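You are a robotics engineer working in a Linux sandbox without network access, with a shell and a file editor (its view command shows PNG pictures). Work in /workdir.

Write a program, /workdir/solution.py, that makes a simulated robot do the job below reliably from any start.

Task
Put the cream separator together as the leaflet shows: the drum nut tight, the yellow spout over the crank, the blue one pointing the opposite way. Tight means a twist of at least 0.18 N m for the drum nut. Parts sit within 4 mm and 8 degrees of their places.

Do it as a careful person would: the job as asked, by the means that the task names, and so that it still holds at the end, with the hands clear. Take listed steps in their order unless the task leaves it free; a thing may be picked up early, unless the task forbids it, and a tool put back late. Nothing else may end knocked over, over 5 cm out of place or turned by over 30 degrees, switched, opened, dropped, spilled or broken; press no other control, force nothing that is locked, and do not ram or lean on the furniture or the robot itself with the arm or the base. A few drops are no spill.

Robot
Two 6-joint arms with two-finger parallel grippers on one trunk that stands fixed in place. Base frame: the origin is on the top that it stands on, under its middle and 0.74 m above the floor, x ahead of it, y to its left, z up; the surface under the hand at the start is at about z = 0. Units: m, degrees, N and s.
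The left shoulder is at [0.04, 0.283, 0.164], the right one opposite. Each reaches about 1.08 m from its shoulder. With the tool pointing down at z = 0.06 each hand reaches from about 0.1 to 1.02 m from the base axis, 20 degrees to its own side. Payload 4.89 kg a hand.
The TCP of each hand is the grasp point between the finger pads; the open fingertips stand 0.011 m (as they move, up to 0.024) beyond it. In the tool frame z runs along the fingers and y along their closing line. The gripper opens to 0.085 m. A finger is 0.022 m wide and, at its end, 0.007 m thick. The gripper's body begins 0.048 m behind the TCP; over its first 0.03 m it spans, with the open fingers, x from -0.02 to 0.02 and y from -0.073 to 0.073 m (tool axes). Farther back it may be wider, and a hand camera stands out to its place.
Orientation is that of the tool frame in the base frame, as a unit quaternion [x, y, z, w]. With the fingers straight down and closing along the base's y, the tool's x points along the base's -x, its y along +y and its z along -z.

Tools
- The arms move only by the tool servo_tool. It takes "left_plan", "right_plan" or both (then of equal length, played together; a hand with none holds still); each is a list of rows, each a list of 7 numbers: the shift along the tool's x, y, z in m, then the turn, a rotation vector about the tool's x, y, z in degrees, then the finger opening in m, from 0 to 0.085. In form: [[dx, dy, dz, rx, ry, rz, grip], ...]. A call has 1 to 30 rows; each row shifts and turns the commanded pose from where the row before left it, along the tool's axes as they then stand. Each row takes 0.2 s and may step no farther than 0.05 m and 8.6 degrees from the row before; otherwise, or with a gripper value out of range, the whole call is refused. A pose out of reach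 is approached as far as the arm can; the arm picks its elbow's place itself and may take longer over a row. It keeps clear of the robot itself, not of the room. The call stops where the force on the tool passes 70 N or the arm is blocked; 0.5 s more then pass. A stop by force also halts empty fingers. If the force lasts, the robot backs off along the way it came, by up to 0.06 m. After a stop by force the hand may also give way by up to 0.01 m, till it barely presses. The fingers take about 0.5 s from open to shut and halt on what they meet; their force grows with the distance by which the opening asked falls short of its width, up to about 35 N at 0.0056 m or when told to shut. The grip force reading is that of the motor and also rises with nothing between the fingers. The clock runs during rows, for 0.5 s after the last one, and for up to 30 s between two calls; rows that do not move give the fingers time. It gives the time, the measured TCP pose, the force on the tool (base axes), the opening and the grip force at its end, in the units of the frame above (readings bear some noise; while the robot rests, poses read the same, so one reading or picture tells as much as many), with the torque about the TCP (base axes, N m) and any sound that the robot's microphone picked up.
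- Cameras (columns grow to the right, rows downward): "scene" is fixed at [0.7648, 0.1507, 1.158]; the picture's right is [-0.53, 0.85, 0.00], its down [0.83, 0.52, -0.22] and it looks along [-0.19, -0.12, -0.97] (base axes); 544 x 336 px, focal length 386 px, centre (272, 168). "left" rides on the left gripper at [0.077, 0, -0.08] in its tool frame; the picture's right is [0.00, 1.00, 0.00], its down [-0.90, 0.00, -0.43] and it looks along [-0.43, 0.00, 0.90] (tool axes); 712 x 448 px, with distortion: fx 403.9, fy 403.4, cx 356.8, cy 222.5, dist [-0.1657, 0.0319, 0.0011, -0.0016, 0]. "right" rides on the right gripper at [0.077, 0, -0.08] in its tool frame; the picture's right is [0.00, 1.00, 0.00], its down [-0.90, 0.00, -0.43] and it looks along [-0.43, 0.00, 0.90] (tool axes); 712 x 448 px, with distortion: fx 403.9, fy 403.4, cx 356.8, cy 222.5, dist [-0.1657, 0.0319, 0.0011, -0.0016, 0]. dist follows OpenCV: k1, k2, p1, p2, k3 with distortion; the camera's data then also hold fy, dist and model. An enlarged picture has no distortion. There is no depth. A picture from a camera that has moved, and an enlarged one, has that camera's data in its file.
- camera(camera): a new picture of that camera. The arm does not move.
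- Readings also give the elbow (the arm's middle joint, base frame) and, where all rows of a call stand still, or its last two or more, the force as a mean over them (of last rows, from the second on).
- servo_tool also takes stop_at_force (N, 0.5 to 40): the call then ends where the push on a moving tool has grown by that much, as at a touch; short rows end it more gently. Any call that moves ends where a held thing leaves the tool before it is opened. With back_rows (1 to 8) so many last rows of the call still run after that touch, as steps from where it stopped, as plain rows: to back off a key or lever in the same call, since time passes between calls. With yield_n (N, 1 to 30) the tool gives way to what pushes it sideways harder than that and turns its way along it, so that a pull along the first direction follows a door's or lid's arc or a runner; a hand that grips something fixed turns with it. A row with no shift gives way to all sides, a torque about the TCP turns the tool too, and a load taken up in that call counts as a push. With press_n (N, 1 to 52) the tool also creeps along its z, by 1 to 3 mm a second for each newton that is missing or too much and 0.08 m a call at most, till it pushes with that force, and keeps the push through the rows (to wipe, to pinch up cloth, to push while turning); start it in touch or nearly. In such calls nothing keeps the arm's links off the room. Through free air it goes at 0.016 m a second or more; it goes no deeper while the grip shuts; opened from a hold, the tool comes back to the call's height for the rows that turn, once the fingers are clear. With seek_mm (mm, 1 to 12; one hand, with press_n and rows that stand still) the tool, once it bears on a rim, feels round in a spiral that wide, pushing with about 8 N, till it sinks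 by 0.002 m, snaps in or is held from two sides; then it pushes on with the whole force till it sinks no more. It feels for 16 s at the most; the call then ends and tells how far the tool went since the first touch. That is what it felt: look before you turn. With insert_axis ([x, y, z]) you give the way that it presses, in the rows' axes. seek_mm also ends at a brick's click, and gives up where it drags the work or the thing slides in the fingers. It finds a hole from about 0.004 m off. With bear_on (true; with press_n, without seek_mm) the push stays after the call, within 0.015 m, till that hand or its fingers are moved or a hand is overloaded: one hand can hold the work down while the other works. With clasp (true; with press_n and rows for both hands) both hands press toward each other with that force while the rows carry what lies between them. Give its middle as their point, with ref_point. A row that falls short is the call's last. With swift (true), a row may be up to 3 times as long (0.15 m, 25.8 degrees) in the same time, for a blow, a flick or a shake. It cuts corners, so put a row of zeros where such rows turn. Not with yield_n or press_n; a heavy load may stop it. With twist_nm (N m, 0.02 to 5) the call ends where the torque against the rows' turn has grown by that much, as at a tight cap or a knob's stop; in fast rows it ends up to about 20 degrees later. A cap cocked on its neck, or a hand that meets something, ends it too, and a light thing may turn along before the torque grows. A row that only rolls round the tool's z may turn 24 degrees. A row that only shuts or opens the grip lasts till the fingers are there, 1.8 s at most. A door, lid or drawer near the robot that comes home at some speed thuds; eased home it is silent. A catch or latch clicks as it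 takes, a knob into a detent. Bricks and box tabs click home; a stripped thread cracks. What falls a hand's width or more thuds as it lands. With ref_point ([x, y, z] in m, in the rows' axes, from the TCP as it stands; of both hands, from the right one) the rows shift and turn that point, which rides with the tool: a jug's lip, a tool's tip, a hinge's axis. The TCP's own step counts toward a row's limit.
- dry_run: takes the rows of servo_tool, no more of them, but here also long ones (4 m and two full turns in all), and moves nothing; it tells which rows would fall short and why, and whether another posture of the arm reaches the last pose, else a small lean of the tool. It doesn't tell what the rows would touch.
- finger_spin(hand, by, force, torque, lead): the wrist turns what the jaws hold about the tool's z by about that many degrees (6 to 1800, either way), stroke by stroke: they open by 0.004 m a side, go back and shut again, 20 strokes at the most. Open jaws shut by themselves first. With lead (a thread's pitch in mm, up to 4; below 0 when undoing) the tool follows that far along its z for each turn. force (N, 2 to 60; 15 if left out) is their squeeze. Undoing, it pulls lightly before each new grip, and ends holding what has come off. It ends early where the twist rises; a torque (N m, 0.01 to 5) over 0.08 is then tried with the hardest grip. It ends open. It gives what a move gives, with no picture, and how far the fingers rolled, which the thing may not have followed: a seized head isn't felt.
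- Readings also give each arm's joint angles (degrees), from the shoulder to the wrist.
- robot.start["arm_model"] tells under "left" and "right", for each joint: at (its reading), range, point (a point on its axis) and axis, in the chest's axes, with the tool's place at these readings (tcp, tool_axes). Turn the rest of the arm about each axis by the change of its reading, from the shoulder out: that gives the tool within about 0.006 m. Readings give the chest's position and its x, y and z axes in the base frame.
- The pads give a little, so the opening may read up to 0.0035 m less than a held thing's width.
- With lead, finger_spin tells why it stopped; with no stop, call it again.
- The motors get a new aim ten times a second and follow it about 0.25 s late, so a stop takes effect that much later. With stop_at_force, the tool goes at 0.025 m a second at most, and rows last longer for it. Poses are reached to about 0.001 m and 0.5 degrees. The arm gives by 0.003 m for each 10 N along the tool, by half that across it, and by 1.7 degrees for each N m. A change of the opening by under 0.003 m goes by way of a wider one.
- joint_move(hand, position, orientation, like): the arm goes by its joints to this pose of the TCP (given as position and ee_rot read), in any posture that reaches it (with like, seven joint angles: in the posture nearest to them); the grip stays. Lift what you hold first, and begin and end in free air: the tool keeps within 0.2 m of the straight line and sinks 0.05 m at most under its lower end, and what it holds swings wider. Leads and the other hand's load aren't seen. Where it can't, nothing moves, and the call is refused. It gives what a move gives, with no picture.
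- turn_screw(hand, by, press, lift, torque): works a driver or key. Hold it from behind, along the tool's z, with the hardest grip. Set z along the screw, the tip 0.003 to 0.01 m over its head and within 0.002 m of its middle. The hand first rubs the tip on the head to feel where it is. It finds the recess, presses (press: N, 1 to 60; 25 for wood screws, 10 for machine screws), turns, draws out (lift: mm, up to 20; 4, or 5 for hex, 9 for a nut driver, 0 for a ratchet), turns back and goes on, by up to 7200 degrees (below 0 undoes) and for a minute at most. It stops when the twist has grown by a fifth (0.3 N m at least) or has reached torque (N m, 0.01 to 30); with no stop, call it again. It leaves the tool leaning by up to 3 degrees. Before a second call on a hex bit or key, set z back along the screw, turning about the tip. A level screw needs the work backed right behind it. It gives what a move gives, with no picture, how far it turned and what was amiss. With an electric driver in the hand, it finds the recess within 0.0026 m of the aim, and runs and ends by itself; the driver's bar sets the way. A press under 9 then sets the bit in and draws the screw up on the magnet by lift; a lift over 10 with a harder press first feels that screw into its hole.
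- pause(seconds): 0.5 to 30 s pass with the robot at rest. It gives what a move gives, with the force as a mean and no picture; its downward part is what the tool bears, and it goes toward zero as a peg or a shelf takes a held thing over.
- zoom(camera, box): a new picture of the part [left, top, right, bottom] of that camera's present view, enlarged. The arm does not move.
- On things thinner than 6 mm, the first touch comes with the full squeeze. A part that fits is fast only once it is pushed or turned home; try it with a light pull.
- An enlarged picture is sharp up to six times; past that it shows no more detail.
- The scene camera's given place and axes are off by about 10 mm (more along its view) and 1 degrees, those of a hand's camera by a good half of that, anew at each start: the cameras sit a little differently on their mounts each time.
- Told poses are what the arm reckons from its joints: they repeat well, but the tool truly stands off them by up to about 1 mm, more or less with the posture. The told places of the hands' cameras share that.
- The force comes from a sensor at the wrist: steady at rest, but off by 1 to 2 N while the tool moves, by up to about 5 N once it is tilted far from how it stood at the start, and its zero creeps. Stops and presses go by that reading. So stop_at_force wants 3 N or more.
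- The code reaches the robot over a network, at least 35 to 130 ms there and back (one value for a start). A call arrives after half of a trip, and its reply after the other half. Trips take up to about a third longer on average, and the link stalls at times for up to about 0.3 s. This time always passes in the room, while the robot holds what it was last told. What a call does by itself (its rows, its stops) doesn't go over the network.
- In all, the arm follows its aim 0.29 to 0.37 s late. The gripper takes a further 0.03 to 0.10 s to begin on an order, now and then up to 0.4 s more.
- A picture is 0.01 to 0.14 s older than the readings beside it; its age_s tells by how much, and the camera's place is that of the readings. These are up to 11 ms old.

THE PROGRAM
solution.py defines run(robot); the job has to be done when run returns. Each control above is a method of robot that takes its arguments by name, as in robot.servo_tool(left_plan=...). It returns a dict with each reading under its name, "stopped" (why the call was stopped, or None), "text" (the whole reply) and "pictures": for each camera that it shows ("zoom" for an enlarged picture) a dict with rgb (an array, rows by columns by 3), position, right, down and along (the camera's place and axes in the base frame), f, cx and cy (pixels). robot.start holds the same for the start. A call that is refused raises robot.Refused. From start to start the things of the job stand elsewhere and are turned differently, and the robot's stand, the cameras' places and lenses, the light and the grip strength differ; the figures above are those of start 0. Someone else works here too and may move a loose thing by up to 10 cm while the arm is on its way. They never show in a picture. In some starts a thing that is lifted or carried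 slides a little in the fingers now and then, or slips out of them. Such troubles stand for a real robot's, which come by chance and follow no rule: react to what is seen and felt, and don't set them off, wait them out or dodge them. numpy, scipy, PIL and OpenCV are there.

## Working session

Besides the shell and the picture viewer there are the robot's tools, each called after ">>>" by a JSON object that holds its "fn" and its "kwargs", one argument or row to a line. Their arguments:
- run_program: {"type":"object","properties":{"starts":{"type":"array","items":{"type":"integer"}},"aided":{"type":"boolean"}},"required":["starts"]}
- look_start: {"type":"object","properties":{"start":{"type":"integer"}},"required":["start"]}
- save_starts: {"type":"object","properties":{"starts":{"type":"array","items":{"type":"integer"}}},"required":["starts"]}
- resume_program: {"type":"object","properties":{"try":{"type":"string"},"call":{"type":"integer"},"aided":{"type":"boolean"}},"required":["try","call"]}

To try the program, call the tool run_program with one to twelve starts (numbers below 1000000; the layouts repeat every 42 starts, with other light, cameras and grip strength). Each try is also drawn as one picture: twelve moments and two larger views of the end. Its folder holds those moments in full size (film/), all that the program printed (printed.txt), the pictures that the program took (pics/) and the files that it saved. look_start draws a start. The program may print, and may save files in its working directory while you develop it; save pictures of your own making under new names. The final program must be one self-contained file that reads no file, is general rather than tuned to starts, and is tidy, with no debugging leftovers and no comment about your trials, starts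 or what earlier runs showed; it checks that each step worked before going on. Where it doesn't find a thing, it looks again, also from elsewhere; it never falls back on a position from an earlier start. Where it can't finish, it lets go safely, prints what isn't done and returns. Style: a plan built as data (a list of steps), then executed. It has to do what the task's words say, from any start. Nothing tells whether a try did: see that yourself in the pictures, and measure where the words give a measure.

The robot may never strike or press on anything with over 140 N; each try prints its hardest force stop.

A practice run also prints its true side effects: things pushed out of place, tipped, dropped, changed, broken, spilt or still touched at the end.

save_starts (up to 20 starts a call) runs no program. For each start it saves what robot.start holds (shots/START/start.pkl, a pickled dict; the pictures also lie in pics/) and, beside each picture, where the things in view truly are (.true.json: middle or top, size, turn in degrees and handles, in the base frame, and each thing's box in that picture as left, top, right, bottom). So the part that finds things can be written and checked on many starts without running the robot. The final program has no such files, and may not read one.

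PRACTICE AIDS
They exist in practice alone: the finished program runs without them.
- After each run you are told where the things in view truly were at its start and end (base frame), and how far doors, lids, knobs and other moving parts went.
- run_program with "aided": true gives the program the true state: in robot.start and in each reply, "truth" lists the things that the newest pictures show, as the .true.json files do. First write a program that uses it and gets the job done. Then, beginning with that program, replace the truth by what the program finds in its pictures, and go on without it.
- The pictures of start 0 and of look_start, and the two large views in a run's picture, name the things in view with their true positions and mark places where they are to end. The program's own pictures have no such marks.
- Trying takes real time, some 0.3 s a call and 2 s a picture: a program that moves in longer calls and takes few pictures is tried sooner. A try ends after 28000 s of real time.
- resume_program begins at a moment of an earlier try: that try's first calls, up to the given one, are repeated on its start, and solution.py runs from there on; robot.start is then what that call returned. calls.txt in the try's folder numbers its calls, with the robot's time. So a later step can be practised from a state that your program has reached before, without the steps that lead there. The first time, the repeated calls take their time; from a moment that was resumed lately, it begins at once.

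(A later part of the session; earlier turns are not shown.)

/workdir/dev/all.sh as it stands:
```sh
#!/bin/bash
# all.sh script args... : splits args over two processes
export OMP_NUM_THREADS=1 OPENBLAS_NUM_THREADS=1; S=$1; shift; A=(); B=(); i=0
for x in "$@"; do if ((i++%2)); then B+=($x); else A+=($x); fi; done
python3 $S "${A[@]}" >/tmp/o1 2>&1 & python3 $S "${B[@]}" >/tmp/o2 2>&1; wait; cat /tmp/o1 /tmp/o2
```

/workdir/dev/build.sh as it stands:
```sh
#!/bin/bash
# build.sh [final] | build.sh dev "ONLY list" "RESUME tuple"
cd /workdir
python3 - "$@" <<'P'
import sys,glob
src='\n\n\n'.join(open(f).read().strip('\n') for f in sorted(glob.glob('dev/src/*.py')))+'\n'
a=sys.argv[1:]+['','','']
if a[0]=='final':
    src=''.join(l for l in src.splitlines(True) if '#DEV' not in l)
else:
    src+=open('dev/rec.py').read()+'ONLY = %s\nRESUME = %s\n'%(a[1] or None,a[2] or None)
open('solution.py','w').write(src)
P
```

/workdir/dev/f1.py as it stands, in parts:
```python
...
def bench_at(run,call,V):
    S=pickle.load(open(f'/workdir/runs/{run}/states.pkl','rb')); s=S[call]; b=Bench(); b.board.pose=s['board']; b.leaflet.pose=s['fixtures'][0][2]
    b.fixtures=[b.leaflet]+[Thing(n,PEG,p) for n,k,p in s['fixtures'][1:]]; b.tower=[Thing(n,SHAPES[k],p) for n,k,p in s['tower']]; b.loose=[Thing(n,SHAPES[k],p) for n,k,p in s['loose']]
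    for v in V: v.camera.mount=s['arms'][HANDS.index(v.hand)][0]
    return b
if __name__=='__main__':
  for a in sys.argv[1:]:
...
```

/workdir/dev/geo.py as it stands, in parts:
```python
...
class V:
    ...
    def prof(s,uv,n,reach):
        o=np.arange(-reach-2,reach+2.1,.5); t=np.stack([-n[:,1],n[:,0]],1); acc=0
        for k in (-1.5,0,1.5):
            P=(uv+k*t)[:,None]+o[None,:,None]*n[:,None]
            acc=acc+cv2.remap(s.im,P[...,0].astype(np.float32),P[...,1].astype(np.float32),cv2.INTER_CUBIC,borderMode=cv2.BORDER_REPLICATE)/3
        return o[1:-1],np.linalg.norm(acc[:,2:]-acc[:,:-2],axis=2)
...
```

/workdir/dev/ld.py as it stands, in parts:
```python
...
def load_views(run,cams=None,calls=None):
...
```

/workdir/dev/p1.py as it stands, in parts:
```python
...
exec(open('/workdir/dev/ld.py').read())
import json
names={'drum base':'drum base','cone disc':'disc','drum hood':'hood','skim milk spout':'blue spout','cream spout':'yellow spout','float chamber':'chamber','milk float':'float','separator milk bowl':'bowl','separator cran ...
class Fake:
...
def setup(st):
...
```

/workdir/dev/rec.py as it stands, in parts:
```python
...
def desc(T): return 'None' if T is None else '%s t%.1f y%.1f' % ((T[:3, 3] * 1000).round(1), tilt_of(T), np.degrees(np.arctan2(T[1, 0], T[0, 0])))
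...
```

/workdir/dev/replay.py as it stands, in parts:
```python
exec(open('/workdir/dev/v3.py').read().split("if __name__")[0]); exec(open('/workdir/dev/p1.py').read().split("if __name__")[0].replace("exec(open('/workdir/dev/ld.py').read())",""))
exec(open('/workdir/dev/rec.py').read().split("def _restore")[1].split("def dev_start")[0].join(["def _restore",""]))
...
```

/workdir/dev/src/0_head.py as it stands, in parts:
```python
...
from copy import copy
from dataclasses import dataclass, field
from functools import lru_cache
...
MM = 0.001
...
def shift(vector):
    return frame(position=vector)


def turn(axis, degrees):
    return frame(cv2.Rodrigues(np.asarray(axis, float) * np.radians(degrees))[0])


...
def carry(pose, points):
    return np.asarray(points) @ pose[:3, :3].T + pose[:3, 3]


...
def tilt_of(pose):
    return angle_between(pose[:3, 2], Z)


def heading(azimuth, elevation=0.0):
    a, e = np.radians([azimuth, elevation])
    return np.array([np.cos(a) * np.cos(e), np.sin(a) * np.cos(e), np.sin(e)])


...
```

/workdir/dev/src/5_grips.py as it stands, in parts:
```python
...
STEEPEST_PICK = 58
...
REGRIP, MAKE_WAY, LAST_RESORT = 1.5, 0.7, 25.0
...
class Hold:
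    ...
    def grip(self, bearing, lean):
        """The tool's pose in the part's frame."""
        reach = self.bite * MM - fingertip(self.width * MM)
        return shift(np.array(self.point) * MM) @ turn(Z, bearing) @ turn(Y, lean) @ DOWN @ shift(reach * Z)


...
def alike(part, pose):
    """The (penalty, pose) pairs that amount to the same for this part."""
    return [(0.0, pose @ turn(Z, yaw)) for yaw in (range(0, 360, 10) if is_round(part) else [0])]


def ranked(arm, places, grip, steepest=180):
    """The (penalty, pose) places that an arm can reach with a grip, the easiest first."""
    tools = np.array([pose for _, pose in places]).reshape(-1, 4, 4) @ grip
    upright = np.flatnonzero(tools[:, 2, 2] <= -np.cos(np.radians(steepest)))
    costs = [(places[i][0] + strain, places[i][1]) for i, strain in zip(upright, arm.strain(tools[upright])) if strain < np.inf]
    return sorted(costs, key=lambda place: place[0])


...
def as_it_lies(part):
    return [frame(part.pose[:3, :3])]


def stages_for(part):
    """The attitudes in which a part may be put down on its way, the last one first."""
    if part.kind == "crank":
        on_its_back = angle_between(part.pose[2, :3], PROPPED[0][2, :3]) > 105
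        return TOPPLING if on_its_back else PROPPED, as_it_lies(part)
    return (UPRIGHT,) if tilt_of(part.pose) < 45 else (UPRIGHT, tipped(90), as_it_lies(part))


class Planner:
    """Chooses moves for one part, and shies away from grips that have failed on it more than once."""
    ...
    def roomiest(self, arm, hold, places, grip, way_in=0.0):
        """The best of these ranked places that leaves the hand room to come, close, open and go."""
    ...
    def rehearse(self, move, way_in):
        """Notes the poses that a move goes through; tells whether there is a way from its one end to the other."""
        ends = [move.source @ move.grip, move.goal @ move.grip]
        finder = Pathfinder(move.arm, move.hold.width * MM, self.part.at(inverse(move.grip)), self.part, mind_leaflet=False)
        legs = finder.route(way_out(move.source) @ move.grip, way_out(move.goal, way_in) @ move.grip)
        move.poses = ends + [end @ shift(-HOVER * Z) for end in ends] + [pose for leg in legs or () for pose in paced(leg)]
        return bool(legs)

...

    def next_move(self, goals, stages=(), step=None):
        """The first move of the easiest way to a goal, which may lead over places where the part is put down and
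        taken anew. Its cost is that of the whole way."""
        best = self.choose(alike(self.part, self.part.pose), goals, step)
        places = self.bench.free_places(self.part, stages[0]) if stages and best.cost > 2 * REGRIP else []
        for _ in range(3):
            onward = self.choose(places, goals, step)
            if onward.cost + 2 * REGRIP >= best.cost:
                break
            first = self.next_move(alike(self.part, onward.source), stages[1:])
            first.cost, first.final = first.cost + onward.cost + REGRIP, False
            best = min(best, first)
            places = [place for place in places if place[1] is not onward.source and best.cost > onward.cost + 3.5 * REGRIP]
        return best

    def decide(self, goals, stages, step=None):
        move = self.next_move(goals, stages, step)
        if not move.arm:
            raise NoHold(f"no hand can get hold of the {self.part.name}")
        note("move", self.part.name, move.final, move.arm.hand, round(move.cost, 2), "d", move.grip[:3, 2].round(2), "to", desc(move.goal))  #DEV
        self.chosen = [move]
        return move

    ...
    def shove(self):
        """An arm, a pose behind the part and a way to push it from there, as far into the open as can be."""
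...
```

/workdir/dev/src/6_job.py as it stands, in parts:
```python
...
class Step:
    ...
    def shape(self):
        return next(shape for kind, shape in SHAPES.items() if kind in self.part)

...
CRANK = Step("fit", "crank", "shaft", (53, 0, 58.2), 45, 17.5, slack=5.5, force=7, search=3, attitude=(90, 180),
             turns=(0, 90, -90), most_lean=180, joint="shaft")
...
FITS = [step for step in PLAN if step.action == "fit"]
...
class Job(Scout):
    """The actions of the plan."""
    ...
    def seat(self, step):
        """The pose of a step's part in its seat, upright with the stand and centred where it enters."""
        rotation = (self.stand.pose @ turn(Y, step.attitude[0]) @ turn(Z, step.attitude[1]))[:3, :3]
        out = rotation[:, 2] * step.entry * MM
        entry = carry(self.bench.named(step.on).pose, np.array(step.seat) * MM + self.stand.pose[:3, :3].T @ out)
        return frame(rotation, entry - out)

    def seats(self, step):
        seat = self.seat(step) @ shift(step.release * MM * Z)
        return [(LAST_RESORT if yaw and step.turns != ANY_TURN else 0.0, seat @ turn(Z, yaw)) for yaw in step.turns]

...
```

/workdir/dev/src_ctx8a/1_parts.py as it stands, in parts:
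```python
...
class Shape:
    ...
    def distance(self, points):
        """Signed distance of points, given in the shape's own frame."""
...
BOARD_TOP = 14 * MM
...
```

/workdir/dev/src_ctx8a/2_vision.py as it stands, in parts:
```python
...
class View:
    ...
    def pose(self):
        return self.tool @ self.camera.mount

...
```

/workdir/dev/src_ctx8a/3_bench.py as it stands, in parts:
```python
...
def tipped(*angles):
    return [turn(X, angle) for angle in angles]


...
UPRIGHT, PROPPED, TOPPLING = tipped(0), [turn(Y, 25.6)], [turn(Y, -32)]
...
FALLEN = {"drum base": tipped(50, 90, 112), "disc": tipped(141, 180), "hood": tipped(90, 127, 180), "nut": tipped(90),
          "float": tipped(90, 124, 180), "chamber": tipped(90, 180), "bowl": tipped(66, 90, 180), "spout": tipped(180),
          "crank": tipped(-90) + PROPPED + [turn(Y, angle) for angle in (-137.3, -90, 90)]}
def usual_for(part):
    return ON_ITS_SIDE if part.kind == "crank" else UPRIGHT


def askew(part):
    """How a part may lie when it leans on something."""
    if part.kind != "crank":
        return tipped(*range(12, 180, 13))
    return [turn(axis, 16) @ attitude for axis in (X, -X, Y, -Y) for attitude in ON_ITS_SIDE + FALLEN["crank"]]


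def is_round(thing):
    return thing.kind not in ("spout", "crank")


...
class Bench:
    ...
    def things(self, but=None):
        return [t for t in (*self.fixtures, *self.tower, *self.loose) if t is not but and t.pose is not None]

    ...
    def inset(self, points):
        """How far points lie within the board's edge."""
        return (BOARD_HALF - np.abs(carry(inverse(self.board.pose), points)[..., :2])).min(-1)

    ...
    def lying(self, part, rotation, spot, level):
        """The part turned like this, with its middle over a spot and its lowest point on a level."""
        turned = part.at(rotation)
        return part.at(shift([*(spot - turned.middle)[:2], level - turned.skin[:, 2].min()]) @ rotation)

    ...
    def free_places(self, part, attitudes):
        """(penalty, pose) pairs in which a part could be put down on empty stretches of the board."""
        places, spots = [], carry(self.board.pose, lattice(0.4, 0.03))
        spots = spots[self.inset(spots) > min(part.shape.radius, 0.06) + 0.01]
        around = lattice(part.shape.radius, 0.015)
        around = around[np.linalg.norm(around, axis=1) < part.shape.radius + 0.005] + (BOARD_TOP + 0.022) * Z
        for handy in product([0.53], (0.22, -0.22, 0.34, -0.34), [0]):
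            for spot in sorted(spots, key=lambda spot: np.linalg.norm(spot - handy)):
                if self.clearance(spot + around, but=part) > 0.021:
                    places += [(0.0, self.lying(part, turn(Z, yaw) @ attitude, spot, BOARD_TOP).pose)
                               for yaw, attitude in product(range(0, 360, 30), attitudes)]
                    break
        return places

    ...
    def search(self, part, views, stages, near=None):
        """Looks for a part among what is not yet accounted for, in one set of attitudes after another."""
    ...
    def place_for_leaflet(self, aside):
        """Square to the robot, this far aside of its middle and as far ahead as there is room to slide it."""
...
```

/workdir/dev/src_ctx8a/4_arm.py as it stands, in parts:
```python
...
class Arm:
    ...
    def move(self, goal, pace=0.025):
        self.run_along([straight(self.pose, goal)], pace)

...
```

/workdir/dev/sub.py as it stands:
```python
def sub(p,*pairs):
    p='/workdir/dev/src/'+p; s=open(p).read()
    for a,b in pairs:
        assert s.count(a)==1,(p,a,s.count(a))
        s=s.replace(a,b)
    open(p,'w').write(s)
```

```bash
cd /workdir; cat > dev/sh1.py <<'E'
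# offline shove test: run:name:x,y,z,tilt  (state at the last picture)
exec(open('/workdir/dev/f1.py').read().split("if __name__")[0])
exec(open('/workdir/dev/p1.py').read().split("if __name__")[0].split("import json")[1])
N=[]
def note(*a): N.append(a)
for a in sys.argv[1:]:
    run,c0,c1,name=a.split(':'); name=name.replace('_',' ')
    V,_,_,L=load_views(run,calls=range(int(c0),int(c1)+1)); b=bench_at(run,V[-1].call,V); part=next(t for t in b.loose if t.name==name); part.pose=None
    v=V[-1]; ray=v.pose[:3,:3]@np.append((np.array(v.rgb.shape[1::-1])/2-v.centre)/v.focal,1); near=v.pose[:3,3]+ray*(0.03-v.pose[2,3])/ray[2]
    b.search(part,V,(usual_for(part),FALLEN[part.kind],askew(part)),near); print(name,desc(part.pose))
    job=Job(Fake(int(run.split('start')[1])%42)); job.bench=b; job.stand=b.tower[0]
    for arm in job.arms: arm.bench=b
    step=next(s for s in FITS if s.part==name)
    for k in range(2):
        t0=time.time(); pl=Planner(job.arms,b,part)
        try: arm,pose,way=pl.shove()
        except Setback as e: print(e,time.time()-t0); break
        print('shove',arm.hand,desc(pose),way*1000,'%.0fs'%(time.time()-t0)); part.pose=shift(way*.9)@part.pose
        try: m=pl.decide(job.seats(step),stages_for(part),step); print('then',N[-1][1:]); break
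        except Setback as e: print(e,'%.0fs'%(time.time()-t0))
E
python3 dev/sh1.py 025_start46:109:114:disc_1 025_start50:386:391:crank 025_start44:398:403:yellow_spout
```

```text
disc 1 [607.1 179.8  13.8] tilt 0.6 yaw -0.0
shove left [601.  144.2  42.6] tilt 140.0 yaw -160.7 [-18.12  67.61   0.  ] 1s
then ('disc 1', True, 'left', np.float64(0.63), 'd', array([ 0.,  0., -1.]), 'to', '[480.3  16.1 140. ] tilt 0.0 yaw -33.3')
crank [482.6  96.3  23.9] tilt 90.7 yaw -36.2
shove left [490.5  14.6  43.4] tilt 140.0 yaw 97.5 [ 0. 70.  0.] 1s
no hand can get hold of the crank 29s
shove left [504.   80.7  40.8] tilt 180.0 yaw 120.0 [-35.    60.62   0.  ] 0s
no hand can get hold of the crank 28s
yellow spout [607.3 -73.5  80. ] tilt 135.2 yaw 72.6
shove left [734.4 -21.5  40.2] tilt 180.0 yaw 105.0 [-67.61 -18.12   0.  ] 1s
no hand can get hold of the yellow spout 3s
shove left [606.4  42.6  48.5] tilt 125.0 yaw 153.3 [-18.12 -67.61   0.  ] 2s
no hand can get hold of the yellow spout 4s
```

```bash
cd /workdir; cat dev/p1b.py; cat > dev/p3.py <<'E'
# offline: crank dropped anywhere once the tower is complete
exec(open('/workdir/dev/p1.py').read().split("if __name__")[0])
N=[]
def note(*a): N.append(a)
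for a in sys.argv[1:]:
  st,*ks=map(int,a.split(':'))
  job=setup(st); b=job.bench; b.leaflet.pose=b.place_for_leaflet(0.0)
  for step in FITS[:-1]:
      p=job.parts[step.part]; p.pose=job.seat(step); b.loose.remove(p); b.tower.append(p)
  p=job.parts['crank']; c=job.stand.pose[:3,3]; psi=np.degrees(np.arctan2(job.stand.pose[1,0],job.stand.pose[0,0]))
  for k in ks or range(3):
    rng=np.random.default_rng(st*10+k); t0=time.time()
    while True:
        spot=c+heading(rng.uniform(0,360))*rng.uniform(.085,.2 if k<2 else .35)
        g=b.lying(p,turn(Z,rng.uniform(0,360))@turn(X,rng.choice([90,-90])),spot,BOARD_TOP)
        if b.inset(spot)>.03 and min(t.distance(g.skin).min() for t in b.things(but=p))>0: break
    p.pose=g.pose; o='%d:%d psi %.0f at %s y%.0f:'%(st,k,psi,((spot-c)[:2]*1000).round(),np.degrees(np.arctan2(p.pose[1,0],p.pose[0,0]))); pl=Planner(job.arms,b,p); ok=False; sh=0
    for _ in range(7):
        try: m=pl.decide(job.seats(CRANK),stages_for(p),CRANK)
        except NoHold:
            sh+=1
            if sh>2: break
            try: arm,pose,way=pl.shove()
            except Setback: o+=' NOROOM'; break
            p.pose=shift(way*.9)@p.pose; o+=' shove'; continue
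        o+=' %s%.1f'%(m.arm.hand[0],m.cost)
        if m.final: ok=True; o+=' up%.0f'%m.goal[2,0]; break
        p.pose=m.goal; o+='>%s t%.0f'%(((p.middle-c)[:2]*100).round(),tilt_of(p.pose))
    print('OK  ' if ok else 'FAIL',o,'%.0fs'%(time.time()-t0),flush=True)
E
timeout 570 dev/all.sh dev/p3.py 0:0:1 1:0:1 2:0:1 4:0:1 5:0:1 6:0:1 7:0:1 8:0:1; cat /tmp/o1 /tmp/o2 | wc -l
```

```text
# offline: whole plan on true layouts (planner + routes, no pictures)
exec(open('/workdir/dev/p1.py').read().split("if __name__")[0])
class Sim(Job):
    def slide_leaflet(s,place):
        s.o+=' LEAF(%.2f,%.2f)'%tuple(place[:2,3]); leaflet=s.bench.leaflet; s.stand_clear(0)
        arm = s.arm = s.arms[int(leaflet.pose[1, 3] + place[1, 3] > 0)]
        grip = LEAFLET_LEAN @ shift([-LEAFLET_THICKNESS / 2, 0.07 * arm.side, 0.299]) @ turn(Z, -90 * arm.side) @ DOWN
        arm.travel(leaflet.pose @ grip @ shift(-HOVER * Z), 0.06); leaflet.pose=place; s.go(arm,place@grip@shift(-HOVER*Z))
        if arm.brushes([arm.pose,place@grip],leaflet): s.o+=' SLIDEBRUSH'
    def inspect(s,_): pass
    def go(s,arm,pose): arm.readings[arm.hand+'_position']=pose[:3,3]; arm.readings[arm.hand+'_ee_rot']=Rotation.from_matrix(pose[:3,:3]).as_quat()
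    def take(s,part,move):
        s.make_way(move.arm, move.poses)
        arm=s.use(move.arm); part.pose=move.source; arm.travel(part.pose@move.grip@shift(-HOVER*Z),move.hold.opening); s.go(arm,part.pose@move.grip)
        arm.readings[arm.hand+'_finger_gap']=move.hold.width*MM; arm.load=part.at(inverse(move.grip)); part.pose=None; arm.spread=move.hold.opening
        if move.cost>2 or not move.final or part.kind=='crank': s.o+=' %s%s:%s%.1f d%s'%('' if move.final else '>',part.name.split()[0],arm.hand[0],move.cost,move.grip[:3,2].round(1))+(' up%.1f z%.1f'%(move.goal[2,0],move.goal[2,2]) if part.kind=='crank' else '')
    def put_down(s,part,goal):
        s.arm.travel(shift(.03*Z)@goal@inverse(s.arm.load.pose)); s.go(s.arm,goal@inverse(s.arm.load.pose)); s.release(part)
    def insert(s,step,spin):
        s.arm.travel(s.tool_at(s.seat(step)@spin,step.start)); s.go(s.arm,s.tool_at(s.seat(step)@spin,step.release))
    def tighten(s,part): s.release(part); s.nut_tight=True
    def check_seat(s,step,part): part.pose=part.pose@shift(-step.release*MM*Z)
    def empty_hands(s,_=None): raise RuntimeError('setback')
def run_along(a,curves,pace=0): job.go(a,curves[-1](1)); a.readings[a.hand+'_finger_gap']=a.opening if not a.load else a.gap
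Arm.run_along=run_along
def sf(a,o): a.opening=o; a.readings[a.hand+'_finger_gap']=o
Arm.set_fingers=sf
def esc(a,goal): job.o+=' ESCAPE'; job.go(a,goal)
Arm.escape=esc
Job=Sim
for arg in sys.argv[1:]:
    st=int(arg.split(':')[0]); job=setup(st); job.o=''; t0=time.time(); job.leaflet_home=job.bench.leaflet.pose
    if ':' in arg:
        job.stand.pose=shift(job.stand.pose[:3,3])@turn(Z,float(arg.split(':')[1]))
        for t in job.bench.tower: t.pose=job.stand.pose
    job.stand_clear(0)
    try:
        for step in PLAN[1:-1]: getattr(job,step.action)(step)
        job.put_leaflet_back(0); job.stand_clear(0)
    except Exception as e: job.o+=' FAIL %s %r'%(step,e)
    print(arg,'yaw %.0f'%np.degrees(np.arctan2(*job.stand.pose[1::-1,0])),job.o,'%.0fs'%(time.time()-t0),flush=True)
OK   0:0 psi 89 at [-76. -88.] y15: shove r12.2>[ 4. 27.] t90 l7.2>[ 5. 33.] t26 l3.2 up1 63s
OK   0:1 psi 89 at [-51. 124.] y-62: shove l7.5>[ 5. 33.] t26 l3.2 up1 37s
OK   2:0 psi 91 at [-26. 136.] y44: l10.5>[ 3. 33.] t90 l4.3 up1 21s
FAIL 2:1 psi 91 at [  30. -152.] y-104: shove shove 61s
FAIL 5:0 psi -9 at [  42. -176.] y-163: shove shove 34s
OK   5:1 psi -9 at [113. -43.] y92: l9.2>[ 4. 15.] t26 l4.2 up1 10s
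FAIL 7:0 psi 90 at [  -8. -137.] y75: shove shove 95s
OK   7:1 psi 90 at [ -3. 146.] y-86: shove l7.2>[ 4. 33.] t26 l3.3 up1 49s
OK   1:0 psi -90 at [  73. -112.] y-16: r6.2>[  9. -32.] t26 r2.4 up1 4s
FAIL 1:1 psi -90 at [ 98. 103.] y-143: shove shove 26s
OK   4:0 psi -23 at [ -21. -163.] y-21: r5.2 up1 4s
OK   4:1 psi -23 at [166. -49.] y45: r5.9 up1 4s
OK   6:0 psi 90 at [  97. -112.] y-11: shove l9.6>[ 4. 33.] t26 l3.2 up1 52s
OK   6:1 psi 90 at [101. -35.] y-113: r6.3 up1 12s
OK   8:0 psi -2 at [  27. -169.] y56: r3.9 up1 4s
FAIL 8:1 psi -2 at [96. 67.] y16: shove shove 82s
16
```

```bash
cd /workdir; python3 - <<'E'
exec(open('dev/sub.py').read())
sub('3_bench.py',('''        """(penalty, pose) pairs in which a part could be put down on empty stretches of the board."""''','''        """(penalty, pose) pairs in which a part could be put down on empty stretches of the board: to either side,
        and beyond the stand, where one hand can leave it for the other."""'''),
('''        for handy in product([0.53], (0.22, -0.22, 0.34, -0.34), [0]):
''','''        for handy in [*product([0.53], (0.22, -0.22, 0.34, -0.34), [0]), self.tower[0].middle + 0.4 * X]:
'''))
sub('5_grips.py',("return TOPPLING if on_its_back else PROPPED, as_it_lies(part)","return TOPPLING if on_its_back else PROPPED + as_it_lies(part), as_it_lies(part)"))
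E
dev/build.sh dev; timeout 570 dev/all.sh dev/p3.py 2:1 5:0 7:0 1:1 8:1 0:0 6:0 7:1; cat /tmp/o1 /tmp/o2 | wc -l
```

```text
FAIL 2:1 psi 91 at [  30. -152.] y-104: shove shove 74s
FAIL 7:0 psi 90 at [  -8. -137.] y75: shove shove 114s
FAIL 8:1 psi -2 at [96. 67.] y16: shove shove 75s
OK   6:0 psi 90 at [  97. -112.] y-11: shove l9.6>[ 4. 33.] t26 l3.2 up1 64s
FAIL 5:0 psi -9 at [  42. -176.] y-163: shove shove 43s
FAIL 1:1 psi -90 at [ 98. 103.] y-143: shove shove 47s
OK   0:0 psi 89 at [-76. -88.] y15: shove r12.2>[ 4. 27.] t90 l7.2>[ 5. 33.] t26 l3.2 up1 75s
OK   7:1 psi 90 at [ -3. 146.] y-86: shove l7.2>[ 4. 33.] t26 l3.3 up1 62s
8
```

```bash
cd /workdir; cat > dev/p4.py <<'E'
src=open('/workdir/dev/p3.py').read().split("    for _ in range(7):")[0]
exec(src+'''    plain=Planner.choose
    def choose(s,sources,goals,step=None):
        t=time.time(); m=plain(s,sources,goals,step); D=lambda P:'%s t%.0f y%.0f'%(((carry(P,p.shape.middle)-c)[:2]*100).round(),tilt_of(P),np.degrees(np.arctan2(P[1,0],P[0,0])))
        print('   choose',len(sources),len(goals),bool(step),(m.arm.hand,round(m.cost,1),D(m.source),D(m.goal),m.grip[:3,2].round(1)) if m.arm else (None,D(goals[0][1])),'%.0fs'%(time.time()-t),flush=True); return m
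    Planner.choose=choose; print(o,c.round(2),sorted({tuple(((carry(P,p.shape.middle)-c)[:2]*100).round()) for _,P in b.free_places(p,PROPPED)}))
    pl.next_move(job.seats(CRANK),stages_for(p),CRANK); Planner.choose=plain
''')
E
timeout 570 dev/all.sh dev/p4.py 1:1 5:0 8:1 2:1 | sed 's/np.float64//g' | cut -c1-200
```

```text
1:1 psi -90 at [ 98. 103.] y-143: [ 0.43 -0.03  0.01] [((9.0), (-32.0)), ((9.0), (-20.0)), ((9.0), (25.0)), ((9.0), (31.0)), ((18.0), (1.0))]
   choose 1 3 True (None, '[ 0. -8.] t90 y27') 1s
   choose 120 3 True ('right', (2.4), '[  9. -32.] t26 y180', '[ 0. -8.] t90 y27', array([-0.,  0., -1.])) 4s
   choose 1 1 False (None, '[  9. -32.] t26 y180') 0s
   choose 60 1 False (None, '[  9. -32.] t26 y180') 1s
   choose 119 3 True ('right', (2.4), '[  9. -32.] t26 y150', '[ 0. -8.] t90 y27', array([-0.,  0., -1.])) 4s
   choose 1 1 False (None, '[  9. -32.] t26 y150') 0s
   choose 60 1 False (None, '[  9. -32.] t26 y150') 1s
   choose 118 3 True ('right', (2.4), '[  9. -20.] t26 y-150', '[ 0. -8.] t90 y27', array([-0.,  0., -1.])) 4s
   choose 1 1 False (None, '[  9. -20.] t26 y-150') 0s
   choose 60 1 False (None, '[  9. -20.] t26 y-150') 0s
8:1 psi -2 at [96. 67.] y16: [ 0.44 -0.05  0.01] [((8.0), (-29.0)), ((8.0), (-17.0)), ((8.0), (28.0)), ((17.0), (1.0))]
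   choose 1 3 True (None, '[ 8. -0.] t90 y115') 1s
   choose 120 3 True ('right', (3.9), '[  8. -29.] t90 y-104', '[ 8. -0.] t90 y115', array([-0. , -0.9, -0.3])) 4s
   choose 1 1 False (None, '[  8. -29.] t90 y-104') 0s
   choose 60 1 False ('right', (0.0), '[  8. -29.] t90 y-104', '[  8. -29.] t90 y-104', array([-0., -1., -0.])) 0s
   choose 1 1 False (None, '[  8. -29.] t90 y-104') 0s
   choose 0 1 False (None, '[  8. -29.] t90 y-104') 0s
   choose 59 1 False ('right', (0.0), '[  8. -17.] t90 y-74', '[  8. -29.] t90 y-104', array([-0., -1., -0.])) 0s
   choose 1 1 False (None, '[  8. -17.] t90 y-74') 0s
   choose 0 1 False (None, '[  8. -17.] t90 y-74') 0s
   choose 58 1 False ('right', (0.1), '[  8. -17.] t90 y-104', '[  8. -29.] t90 y-104', array([-0., -1., -0.])) 0s
   choose 1 1 False (None, '[  8. -17.] t90 y-104') 0s
   choose 0 1 False (None, '[  8. -17.] t90 y-104') 0s
   choose 119 3 True ('right', (3.9), '[  8. -17.] t90 y-74', '[ 8. -0.] t90 y115', array([-0. , -0.9, -0.3])) 5s
   choose 1 1 False (None, '[  8. -17.] t90 y-74') 0s
   choose 60 1 False ('right', (0.0), '[  8. -29.] t90 y-104', '[  8. -17.] t90 y-74', array([-0., -1., -0.])) 0s
   choose 1 1 False (None, '[  8. -29.] t90 y-104') 0s
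   choose 0 1 False (None, '[  8. -29.] t90 y-104') 0s
   choose 59 1 False ('right', (0.0), '[  8. -17.] t90 y-74', '[  8. -17.] t90 y-74', array([-0., -1., -0.])) 0s
   choose 1 1 False (None, '[  8. -17.] t90 y-74') 0s
   choose 0 1 False (None, '[  8. -17.] t90 y-74') 0s
   choose 58 1 False ('right', (0.1), '[  8. -17.] t90 y-104', '[  8. -17.] t90 y-74', array([-0., -1., -0.])) 0s
   choose 1 1 False (None, '[  8. -17.] t90 y-104') 0s
   choose 0 1 False (None, '[  8. -17.] t90 y-104') 0s
   choose 118 3 True ('right', (3.9), '[  8. -29.] t90 y76', '[ 8. -0.] t90 y115', array([-0. , -0.9, -0.3])) 4s
   choose 1 1 False (None, '[  8. -29.] t90 y76') 0s
   choose 60 1 False ('right', (0.0), '[  8. -29.] t90 y76', '[  8. -29.] t90 y76', array([-0., -1.,  0.])) 0s
   choose 1 1 False (None, '[  8. -29.] t90 y76') 0s
   choose 0 1 False (None, '[  8. -29.] t90 y76') 0s
   choose 59 1 False ('right', (0.0), '[  8. -17.] t90 y106', '[  8. -29.] t90 y76', array([-0., -1.,  0.])) 0s
   choose 1 1 False (None, '[  8. -17.] t90 y106') 1s
   choose 0 1 False (None, '[  8. -17.] t90 y106') 0s
   choose 58 1 False ('right', (0.1), '[  8. -29.] t90 y106', '[  8. -29.] t90 y76', array([-0., -1.,  0.])) 0s
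   choose 1 1 False (None, '[  8. -29.] t90 y106') 0s
   choose 0 1 False (None, '[  8. -29.] t90 y106') 0s
5:0 psi -9 at [  42. -176.] y-163: [0.48 0.08 0.01] [((4.0), (-36.0)), ((4.0), (-30.0)), ((4.0), (15.0)), ((4.0), (27.0)), ((13.0), (0.0))]
   choose 1 3 True (None, '[ 8. -1.] t90 y108') 1s
   choose 120 3 True ('left', (4.2), '[ 4. 27.] t26 y120', '[ 8. -1.] t90 y108', array([ 0. ,  0.8, -0.6])) 2s
   choose 1 1 False (None, '[ 4. 27.] t26 y120') 0s
   choose 60 1 False (None, '[ 4. 27.] t26 y120') 1s
   choose 119 3 True ('left', (4.2), '[ 4. 15.] t26 y120', '[ 8. -1.] t90 y108', array([ 0. ,  0.8, -0.6])) 2s
   choose 1 1 False (None, '[ 4. 15.] t26 y120') 0s
   choose 60 1 False (None, '[ 4. 15.] t26 y120') 0s
   choose 118 3 True ('left', (4.2), '[ 4. 15.] t26 y90', '[ 8. -1.] t90 y108', array([ 0. ,  0.8, -0.6])) 2s
   choose 1 1 False (None, '[ 4. 15.] t26 y90') 0s
   choose 60 1 False ('left', (2.2), '[ 4. 27.] t90 y107', '[ 4. 15.] t26 y90', array([-0. , -0.6, -0.8])) 1s
   choose 1 1 False (None, '[ 4. 27.] t90 y107') 0s
   choose 0 1 False (None, '[ 4. 27.] t90 y107') 0s
   choose 59 1 False ('left', (2.2), '[ 4. 27.] t90 y137', '[ 4. 15.] t26 y90', array([-0. , -0.6, -0.8])) 1s
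   choose 1 1 False (None, '[ 4. 27.] t90 y137') 0s
   choose 0 1 False (None, '[ 4. 27.] t90 y137') 0s
   choose 58 1 False ('left', (2.2), '[ 4. 15.] t90 y107', '[ 4. 15.] t26 y90', array([-0. , -0.6, -0.8])) 1s
   choose 1 1 False (None, '[ 4. 15.] t90 y107') 1s
   choose 0 1 False (None, '[ 4. 15.] t90 y107') 0s
2:1 psi 91 at [  30. -152.] y-104: [0.48 0.02 0.01] [((3.0), (33.0)), ((4.0), (-24.0)), ((4.0), (21.0)), ((5.0), (-33.0)), ((13.0), (0.0))]
   choose 1 3 True (None, '[-0.  8.] t90 y-152') 1s
   choose 120 3 True ('left', (2.9), '[ 3. 33.] t26 y180', '[-0.  8.] t90 y-152', array([-0.2,  0. , -1. ])) 5s
   choose 1 1 False (None, '[ 3. 33.] t26 y180') 0s
   choose 60 1 False ('left', (2.7), '[ 3. 33.] t90 y106', '[ 3. 33.] t26 y180', array([-0. , -0.6, -0.8])) 1s
   choose 1 1 False (None, '[ 3. 33.] t90 y106') 0s
   choose 0 1 False (None, '[ 3. 33.] t90 y106') 0s
   choose 59 1 False ('left', (2.7), '[ 3. 33.] t90 y136', '[ 3. 33.] t26 y180', array([-0. , -0.6, -0.8])) 1s
   choose 1 1 False (None, '[ 3. 33.] t90 y136') 0s
   choose 0 1 False (None, '[ 3. 33.] t90 y136') 0s
   choose 58 1 False ('left', (2.7), '[ 4. 21.] t90 y106', '[ 3. 33.] t26 y180', array([-0. , -0.6, -0.8])) 1s
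   choose 1 1 False (None, '[ 4. 21.] t90 y106') 0s
   choose 0 1 False (None, '[ 4. 21.] t90 y106') 0s
   choose 119 3 True ('left', (2.9), '[ 4. 21.] t26 y180', '[-0.  8.] t90 y-152', array([-0.2,  0. , -1. ])) 5s
   choose 1 1 False (None, '[ 4. 21.] t26 y180') 0s
   choose 60 1 False (None, '[ 4. 21.] t26 y180') 0s
   choose 118 3 True ('left', (2.9), '[ 4. 21.] t26 y150', '[-0.  8.] t90 y-152', array([-0.2,  0. , -1. ])) 5s
   choose 1 1 False (None, '[ 4. 21.] t26 y150') 0s
   choose 60 1 False (None, '[ 4. 21.] t26 y150') 0s
```

```bash
cd /workdir; python3 - <<'E'
exec(open('dev/sub.py').read())
sub('0_head.py',('from dataclasses import dataclass, field','from dataclasses import dataclass, field, replace'))
sub('5_grips.py',("return TOPPLING if on_its_back else PROPPED + as_it_lies(part), as_it_lies(part)",
"return (TOPPLING, as_it_lies(part)) if on_its_back else (PROPPED + tipped(90, -90), PROPPED + as_it_lies(part))"),
('''    def next_move(self, goals, stages=(), step=None):''','''    def starts(self, move, places, step):
        """Those of the places from which a move can be made as well, each with what it costs more."""
        picks = ranked(move.arm, places, move.grip, STEEPEST_PICK)
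        for cost, pose in picks:
            if (self.roomiest(move.arm, move.hold, [(cost, pose)], move.grip)[1] is not None
                    and self.rehearse(replace(move, source=pose), step.start * MM if step else 0.0)):
                yield cost - picks[0][0], pose

    def next_move(self, goals, stages=(), step=None):'''),
('''            first = self.next_move(alike(self.part, onward.source), stages[1:])
''','''            starts = list(islice(self.starts(onward, places, step), 2 if is_round(self.part) else 40))
            first = self.next_move([(more, twin) for more, pose in starts for _, twin in alike(self.part, pose)], stages[1:])
'''),
('''            places = [place for place in places if place[1] is not onward.source and best.cost > onward.cost + 3.5 * REGRIP]
''','''            if best.cost < onward.cost + 3.5 * REGRIP:
                break
            places = [place for place in places if all(place[1] is not pose for _, pose in starts)]
'''))
E
dev/build.sh dev; timeout 570 dev/all.sh dev/p3.py 2:1 5:0 7:0 1:1 8:1 0:0 6:0 7:1; cat /tmp/o1 /tmp/o2 | wc -l
```

```text
6
```

```bash
cat /tmp/o1 /tmp/o2; pgrep -fa p3.py
```

```text
OK   2:1 psi 91 at [  30. -152.] y-104: shove r9.9>[  5. -33.] t26 r5.6>[13.  0.] t26 l4.7 up1 192s
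OK   7:0 psi 90 at [  -8. -137.] y75: shove r8.4>[13. -0.] t26 l4.2 up1 105s
OK   8:1 psi -2 at [96. 67.] y16: l8.5>[17.  1.] t90 r4.1 up1 29s
OK   6:0 psi 90 at [  97. -112.] y-11: shove l9.5>[ 4. 27.] t26 l3.3 up1 183s
FAIL 5:0 psi -9 at [  42. -176.] y-163: shove shove 223s
OK   1:1 psi -90 at [ 98. 103.] y-143: shove shove l8.5>[  9. -20.] t90 r3.4 up1 293s
```

```bash
cd /workdir; python3 - <<'E'
exec(open('dev/sub.py').read())
sub('3_bench.py',('''        for handy in [*product([0.53], (0.22, -0.22, 0.34, -0.34), [0]), self.tower[0].middle + 0.4 * X]:
''','''        beyond = [self.tower[0].middle + [0.4, aside, 0] for aside in (0.1, -0.1)]
        for handy in [*product([0.53], (0.22, -0.22, 0.34, -0.34), [0]), *beyond]:
'''))
E
dev/build.sh dev; cat > /tmp/prof.py <<'E'
import cProfile,pstats,sys
sys.argv=['x','6:0']
cProfile.run(open('/workdir/dev/p3.py').read(),'/tmp/prof.out')
pstats.Stats('/tmp/prof.out').sort_stats('cumtime').print_stats(22)
E
(OMP_NUM_THREADS=1 timeout 560 python3 dev/p3.py 5:0 > /tmp/o1 &) ; OMP_NUM_THREADS=1 timeout 560 python3 /tmp/prof.py | cut -c1-150 | grep -v '^$'; cat /tmp/o1
```

```text
OK   6:0 psi 90 at [  97. -112.] y-11: shove l9.5>[ 4. 27.] t26 l3.3 up1 271s
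Thu Dec 24 06:17:04 2026    /tmp/prof.out
         203093858 function calls (202679204 primitive calls) in 271.726 seconds
   Ordered by: cumulative time
   List reduced from 2378 to 22 due to restriction <22>
   ncalls  tottime  percall  cumtime  percall filename:lineno(function)
    391/1    0.007    0.000  271.745  271.745 {built-in method builtins.exec}
        3    0.000    0.000  270.622   90.207 ALL:1301(decide)
     21/3    0.055    0.003  270.621   90.207 ALL:1283(next_move)
    84329    1.189    0.000  201.027    0.002 ALL:937(room)
       52    0.048    0.001  187.686    3.609 ALL:1258(choose)
    40876    0.073    0.000  172.074    0.004 {built-in method builtins.all}
     8697    1.590    0.000  167.069    0.019 ALL:1210(roomiest)
     4552    0.119    0.000  164.163    0.036 ALL:1236(work_out)
   161642   39.254    0.000  153.191    0.001 ALL:640(clearance)
    72083    0.151    0.000  126.197    0.002 ALL:1218(<genexpr>)
      299    0.029    0.000   83.792    0.280 ALL:1250(rehearse)
      290    0.012    0.000   82.730    0.285 ALL:1275(starts)
      299    0.031    0.000   75.649    0.253 ALL:1094(route)
    33627    0.043    0.000   65.090    0.002 ALL:1066(room)
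 11739091   53.462    0.000   53.462    0.000 {method 'reduce' of 'numpy.ufunc' objects}
      903    0.010    0.000   50.293    0.056 ALL:1101(<genexpr>)
     1232    0.100    0.000   50.279    0.041 ALL:1081(ways_out)
   592966    1.061    0.000   49.341    0.000 ALL:348(distance)
      598    0.004    0.000   46.631    0.078 ALL:1098(<lambda>)
    13631    0.031    0.000   45.845    0.003 ALL:1069(clear)
    35993    0.029    0.000   45.790    0.001 ALL:1070(<genexpr>)
   597261   15.199    0.000   42.332    0.000 ALL:157(distance)
```

```bash
cd /workdir; sleep 120; cat /tmp/o1; pgrep -fa p3.py; pkill -f p3.py; timeout 400 python3 dev/p4.py 5:0 | sed 's/np.float64//g' | cut -c1-200 | head -40
```

```text
FAIL 5:0 psi -9 at [  42. -176.] y-163: shove shove 316s
5:0 psi -9 at [  42. -176.] y-163: [0.48 0.08 0.01] [((4.0), (-36.0)), ((4.0), (-30.0)), ((4.0), (15.0)), ((4.0), (27.0)), ((13.0), (-9.0)), ((13.0), (3.0))]
   choose 1 3 True (None, '[ 8. -1.] t90 y108') 1s
   choose 216 3 True ('left', (3.6), '[ 4. 15.] t90 y90', '[ 8. -1.] t90 y108', array([ 0. ,  0.9, -0.3])) 5s
   choose 1 23 False (None, '[ 4. 15.] t90 y90') 2s
   choose 144 23 False ('left', (2.3), '[ 4. 27.] t26 y120', '[ 4. 27.] t90 y120', array([ 0. ,  0.8, -0.6])) 3s
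   choose 1 15 False (None, '[ 4. 27.] t26 y120') 2s
   choose 0 15 False (None, '[ 4. 27.] t26 y120') 0s
   choose 129 23 False ('left', (2.9), '[ 4. 15.] t26 y60', '[ 4. 27.] t90 y30', array([ 0. ,  0.6, -0.8])) 4s
   choose 1 4 False (None, '[ 4. 15.] t26 y60') 1s
   choose 0 4 False (None, '[ 4. 15.] t26 y60') 0s
   choose 125 23 False ('left', (3.3), '[13.  3.] t26 y180', '[ 4. 27.] t90 y30', array([ 0. ,  0.8, -0.6])) 5s
   choose 1 1 False (None, '[13.  3.] t26 y180') 0s
   choose 0 1 False (None, '[13.  3.] t26 y180') 0s
   choose 193 3 True ('left', (3.7), '[ 4. 27.] t90 y-90', '[ 8. -1.] t90 y108', array([ 0. ,  0.9, -0.3])) 4s
   choose 1 2 False (None, '[ 4. 27.] t90 y-90') 0s
   choose 144 2 False ('left', (2.5), '[ 4. 27.] t26 y-60', '[ 4. 27.] t90 y-90', array([ 0. ,  0.8, -0.6])) 3s
   choose 1 12 False (None, '[ 4. 27.] t26 y-60') 2s
   choose 0 12 False (None, '[ 4. 27.] t26 y-60') 0s
   choose 132 2 False ('left', (2.7), '[ 4. 27.] t26 y30', '[ 4. 27.] t90 y-90', array([ 0. ,  0.6, -0.8])) 1s
   choose 1 5 False (None, '[ 4. 27.] t26 y0') 1s
   choose 0 5 False (None, '[ 4. 27.] t26 y0') 0s
   choose 127 2 False (None, '[ 4. 27.] t90 y-90') 1s
   choose 191 3 True ('left', (4.2), '[ 4. 27.] t26 y120', '[ 8. -1.] t90 y108', array([ 0. ,  0.8, -0.6])) 5s
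   choose 1 15 False (None, '[ 4. 27.] t26 y120') 2s
   choose 144 15 False ('left', (0.6), '[ 4. 27.] t26 y150', '[ 4. 15.] t26 y120', array([-0., -0., -1.])) 1s
   choose 1 27 False (None, '[ 4. 27.] t26 y150') 3s
   choose 0 27 False (None, '[ 4. 27.] t26 y150') 0s
   choose 117 15 False ('left', (0.8), '[ 4. 27.] t26 y-60', '[ 4. 27.] t26 y60', array([ 0.2,  0. , -1. ])) 7s
   choose 1 1 False (None, '[ 4. 27.] t26 y-60') 0s
   choose 0 1 False (None, '[ 4. 27.] t26 y-60') 0s
   choose 116 15 False ('left', (0.8), '[ 4. 15.] t26 y-150', '[ 4. 27.] t26 y150', array([ 0.5, -0. , -0.9])) 5s
   choose 1 2 False (None, '[ 4. 15.] t26 y-150') 1s
   choose 0 2 False (None, '[ 4. 15.] t26 y-150') 0s
```

```bash
cd /workdir; time dev/all.sh dev/p1b.py $(seq 0 19) | cut -c1-260
```

```text
Still running in the background as job /tmp/bash_jobs.1000/d40cf524ba16 (pid 8605).
```

```bash
cat /tmp/bash_jobs.1000/d40cf524ba16/stdout /tmp/bash_jobs.1000/d40cf524ba16/stderr
```

```text
0 yaw 89  LEAF(0.33,0.00) >crank:r6.8 d[-0.  -1.  -0.2] up0.0 z0.0 LEAF(0.33,-0.04) crank:l4.1 d[-0.  -0.6 -0.8] up-0.4 z0.9 crank:l3.2 d[-0.5  0.  -0.9] up1.0 z0.0 LEAF(0.31,-0.12) 43s
2 yaw 91  LEAF(0.31,0.00) crank:l0.4 d[-0.  -1.  -0.2] up0.0 z0.0 LEAF(0.31,-0.04) crank:l4.3 d[-0. -1.  0.] up1.0 z0.0 LEAF(0.31,-0.10) 31s
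4 yaw -23  LEAF(0.36,0.00) crank:r0.2 d[-0. -1.  0.] up0.0 z0.0 crank:r5.0 d[-0.  -0.6 -0.8] up1.0 z0.0 LEAF(0.35,-0.05) 23s
6 yaw 90  LEAF(0.30,0.00) LEAF(0.32,-0.08) crank:l3.7 d[-0.  -0.9 -0.5] up-0.4 z0.9 crank:l3.2 d[-0.5  0.  -0.9] up1.0 z0.0 LEAF(0.29,0.00) 31s
8 yaw -2  LEAF(0.31,0.00) LEAF(0.32,0.04) crank:r4.9 d[-0.  -0.9 -0.5] up1.0 z0.0 LEAF(0.28,-0.10) 24s
10 yaw -5  LEAF(0.35,0.00) LEAF(0.36,0.08) crank:r5.0 d[-0.  -0.9 -0.5] up1.0 z0.0 LEAF(0.34,-0.04) 21s
12 yaw 90  LEAF(0.36,0.00) >crank:l4.3 d[-0.  -1.  -0.2] up0.0 z0.0 LEAF(0.37,-0.04) crank:l2.5 d[-0.  -0.6 -0.8] up-0.4 z0.9 crank:l3.3 d[-0.5  0.  -0.9] up1.0 z0.0 LEAF(0.34,0.00) 68s
14 yaw -106  LEAF(0.36,0.00) >crank:r4.6 d[-0. -1.  0.] up0.0 z0.0 crank:r2.5 d[-0.  -0.8 -0.6] up-0.4 z0.9 crank:r3.3 d[-0.3  0.  -0.9] up1.0 z0.0 LEAF(0.33,-0.06) 145s
16 yaw 89  LEAF(0.37,0.00) >crank:r7.0 d[-0.  -1.  -0.2] up0.0 z0.0 LEAF(0.37,-0.08) crank:l4.2 d[-0.  -0.6 -0.8] up-0.4 z0.9 crank:l3.2 d[-0.5  0.  -0.9] up1.0 z0.0 LEAF(0.33,-0.16) 39s
18 yaw 90  LEAF(0.36,0.00) >crank:r6.2 d[-0.  -1.  -0.2] up0.0 z0.0 LEAF(0.37,-0.08) crank:l4.1 d[-0.  -0.6 -0.8] up-0.4 z0.9 LEAF(0.37,0.00) crank:l3.2 d[-0.5  0.  -0.9] up1.0 z0.0 LEAF(0.37,-0.06) 43s
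1 yaw -90  LEAF(0.32,0.00) LEAF(0.32,0.04) crank:r3.3 d[-0.  -0.9 -0.3] up-0.4 z0.9 crank:r2.4 d[-0.  0. -1.] up1.0 z0.0 LEAF(0.31,-0.14) 20s
3 yaw 89  LEAF(0.37,0.00) LEAF(0.37,-0.08) crank:l3.3 d[-0.  -0.9 -0.5] up-0.4 z0.9 crank:l2.5 d[-0.  0. -1.] up1.0 z0.0 LEAF(0.34,0.10) 20s
5 yaw -9  LEAF(0.32,0.00) >crank:l4.0 d[-0.  -1.  -0.2] up0.0 z0.0 crank:l2.3 d[-0.  -0.6 -0.8] up-0.4 z0.9 crank:l4.2 d[ 0.   0.8 -0.6] up1.0 z0.0 LEAF(0.29,0.05) 37s
7 yaw 90  LEAF(0.30,0.00) LEAF(0.26,0.04) >crank:r6.9 d[-0.  -0.9 -0.3] up0.0 z0.0 LEAF(0.33,-0.08) crank:l3.9 d[-0.  -0.6 -0.8] up-0.4 z0.9 LEAF(0.30,0.00) crank:l3.9 d[ 0.1 -0.2 -1. ] up1.0 z0.0 LEAF(0.31,-0.14) 209s
9 yaw 89  LEAF(0.36,0.00) >crank:l5.1 d[-0.  -1.  -0.2] up0.0 z0.0 crank:l2.7 d[-0.  -0.8 -0.6] up-0.4 z0.9 crank:l3.2 d[-0.3  0.  -0.9] up1.0 z0.0 LEAF(0.34,-0.10) 42s
11 yaw 92  LEAF(0.31,0.00) crank:l0.3 d[-0.  -1.  -0.2] up0.0 z0.0 LEAF(0.31,-0.04) crank:l4.3 d[-0. -1.  0.] up1.0 z0.0 LEAF(0.31,-0.03) 30s
13 yaw 6  LEAF(0.36,0.00) crank:r3.9 d[-0.  -1.  -0.2] up1.0 z0.0 LEAF(0.35,-0.12) 17s
15 yaw 89  LEAF(0.36,0.00) >crank:l4.3 d[-0.  -1.  -0.2] up0.0 z0.0 LEAF(0.36,-0.08) crank:l3.2 d[-0.  -0.6 -0.8] up-0.4 z0.9 crank:l3.3 d[-0.5  0.  -0.9] up1.0 z0.0 LEAF(0.34,-0.05) 178s
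17 yaw 90  LEAF(0.36,0.00) >crank:l4.8 d[-0. -1. -0.] up0.0 z0.0 crank:l2.6 d[-0.  -0.8 -0.6] up-0.4 z0.9 crank:l2.5 d[-0.  0. -1.] up1.0 z0.0 LEAF(0.34,-0.02) 31s
19 yaw 99  LEAF(0.32,0.00) LEAF(0.32,-0.08) crank:l4.9 d[-0.  -0.9 -0.5] up1.0 z0.0 LEAF(0.29,-0.12) 25s

real	10m10.225s
user	17m52.534s
sys	0m0.196s
```

```bash
cd /workdir
dev/build.sh dev; echo "_inject(.55)" >> solution.py
```

```text
(no output)
```

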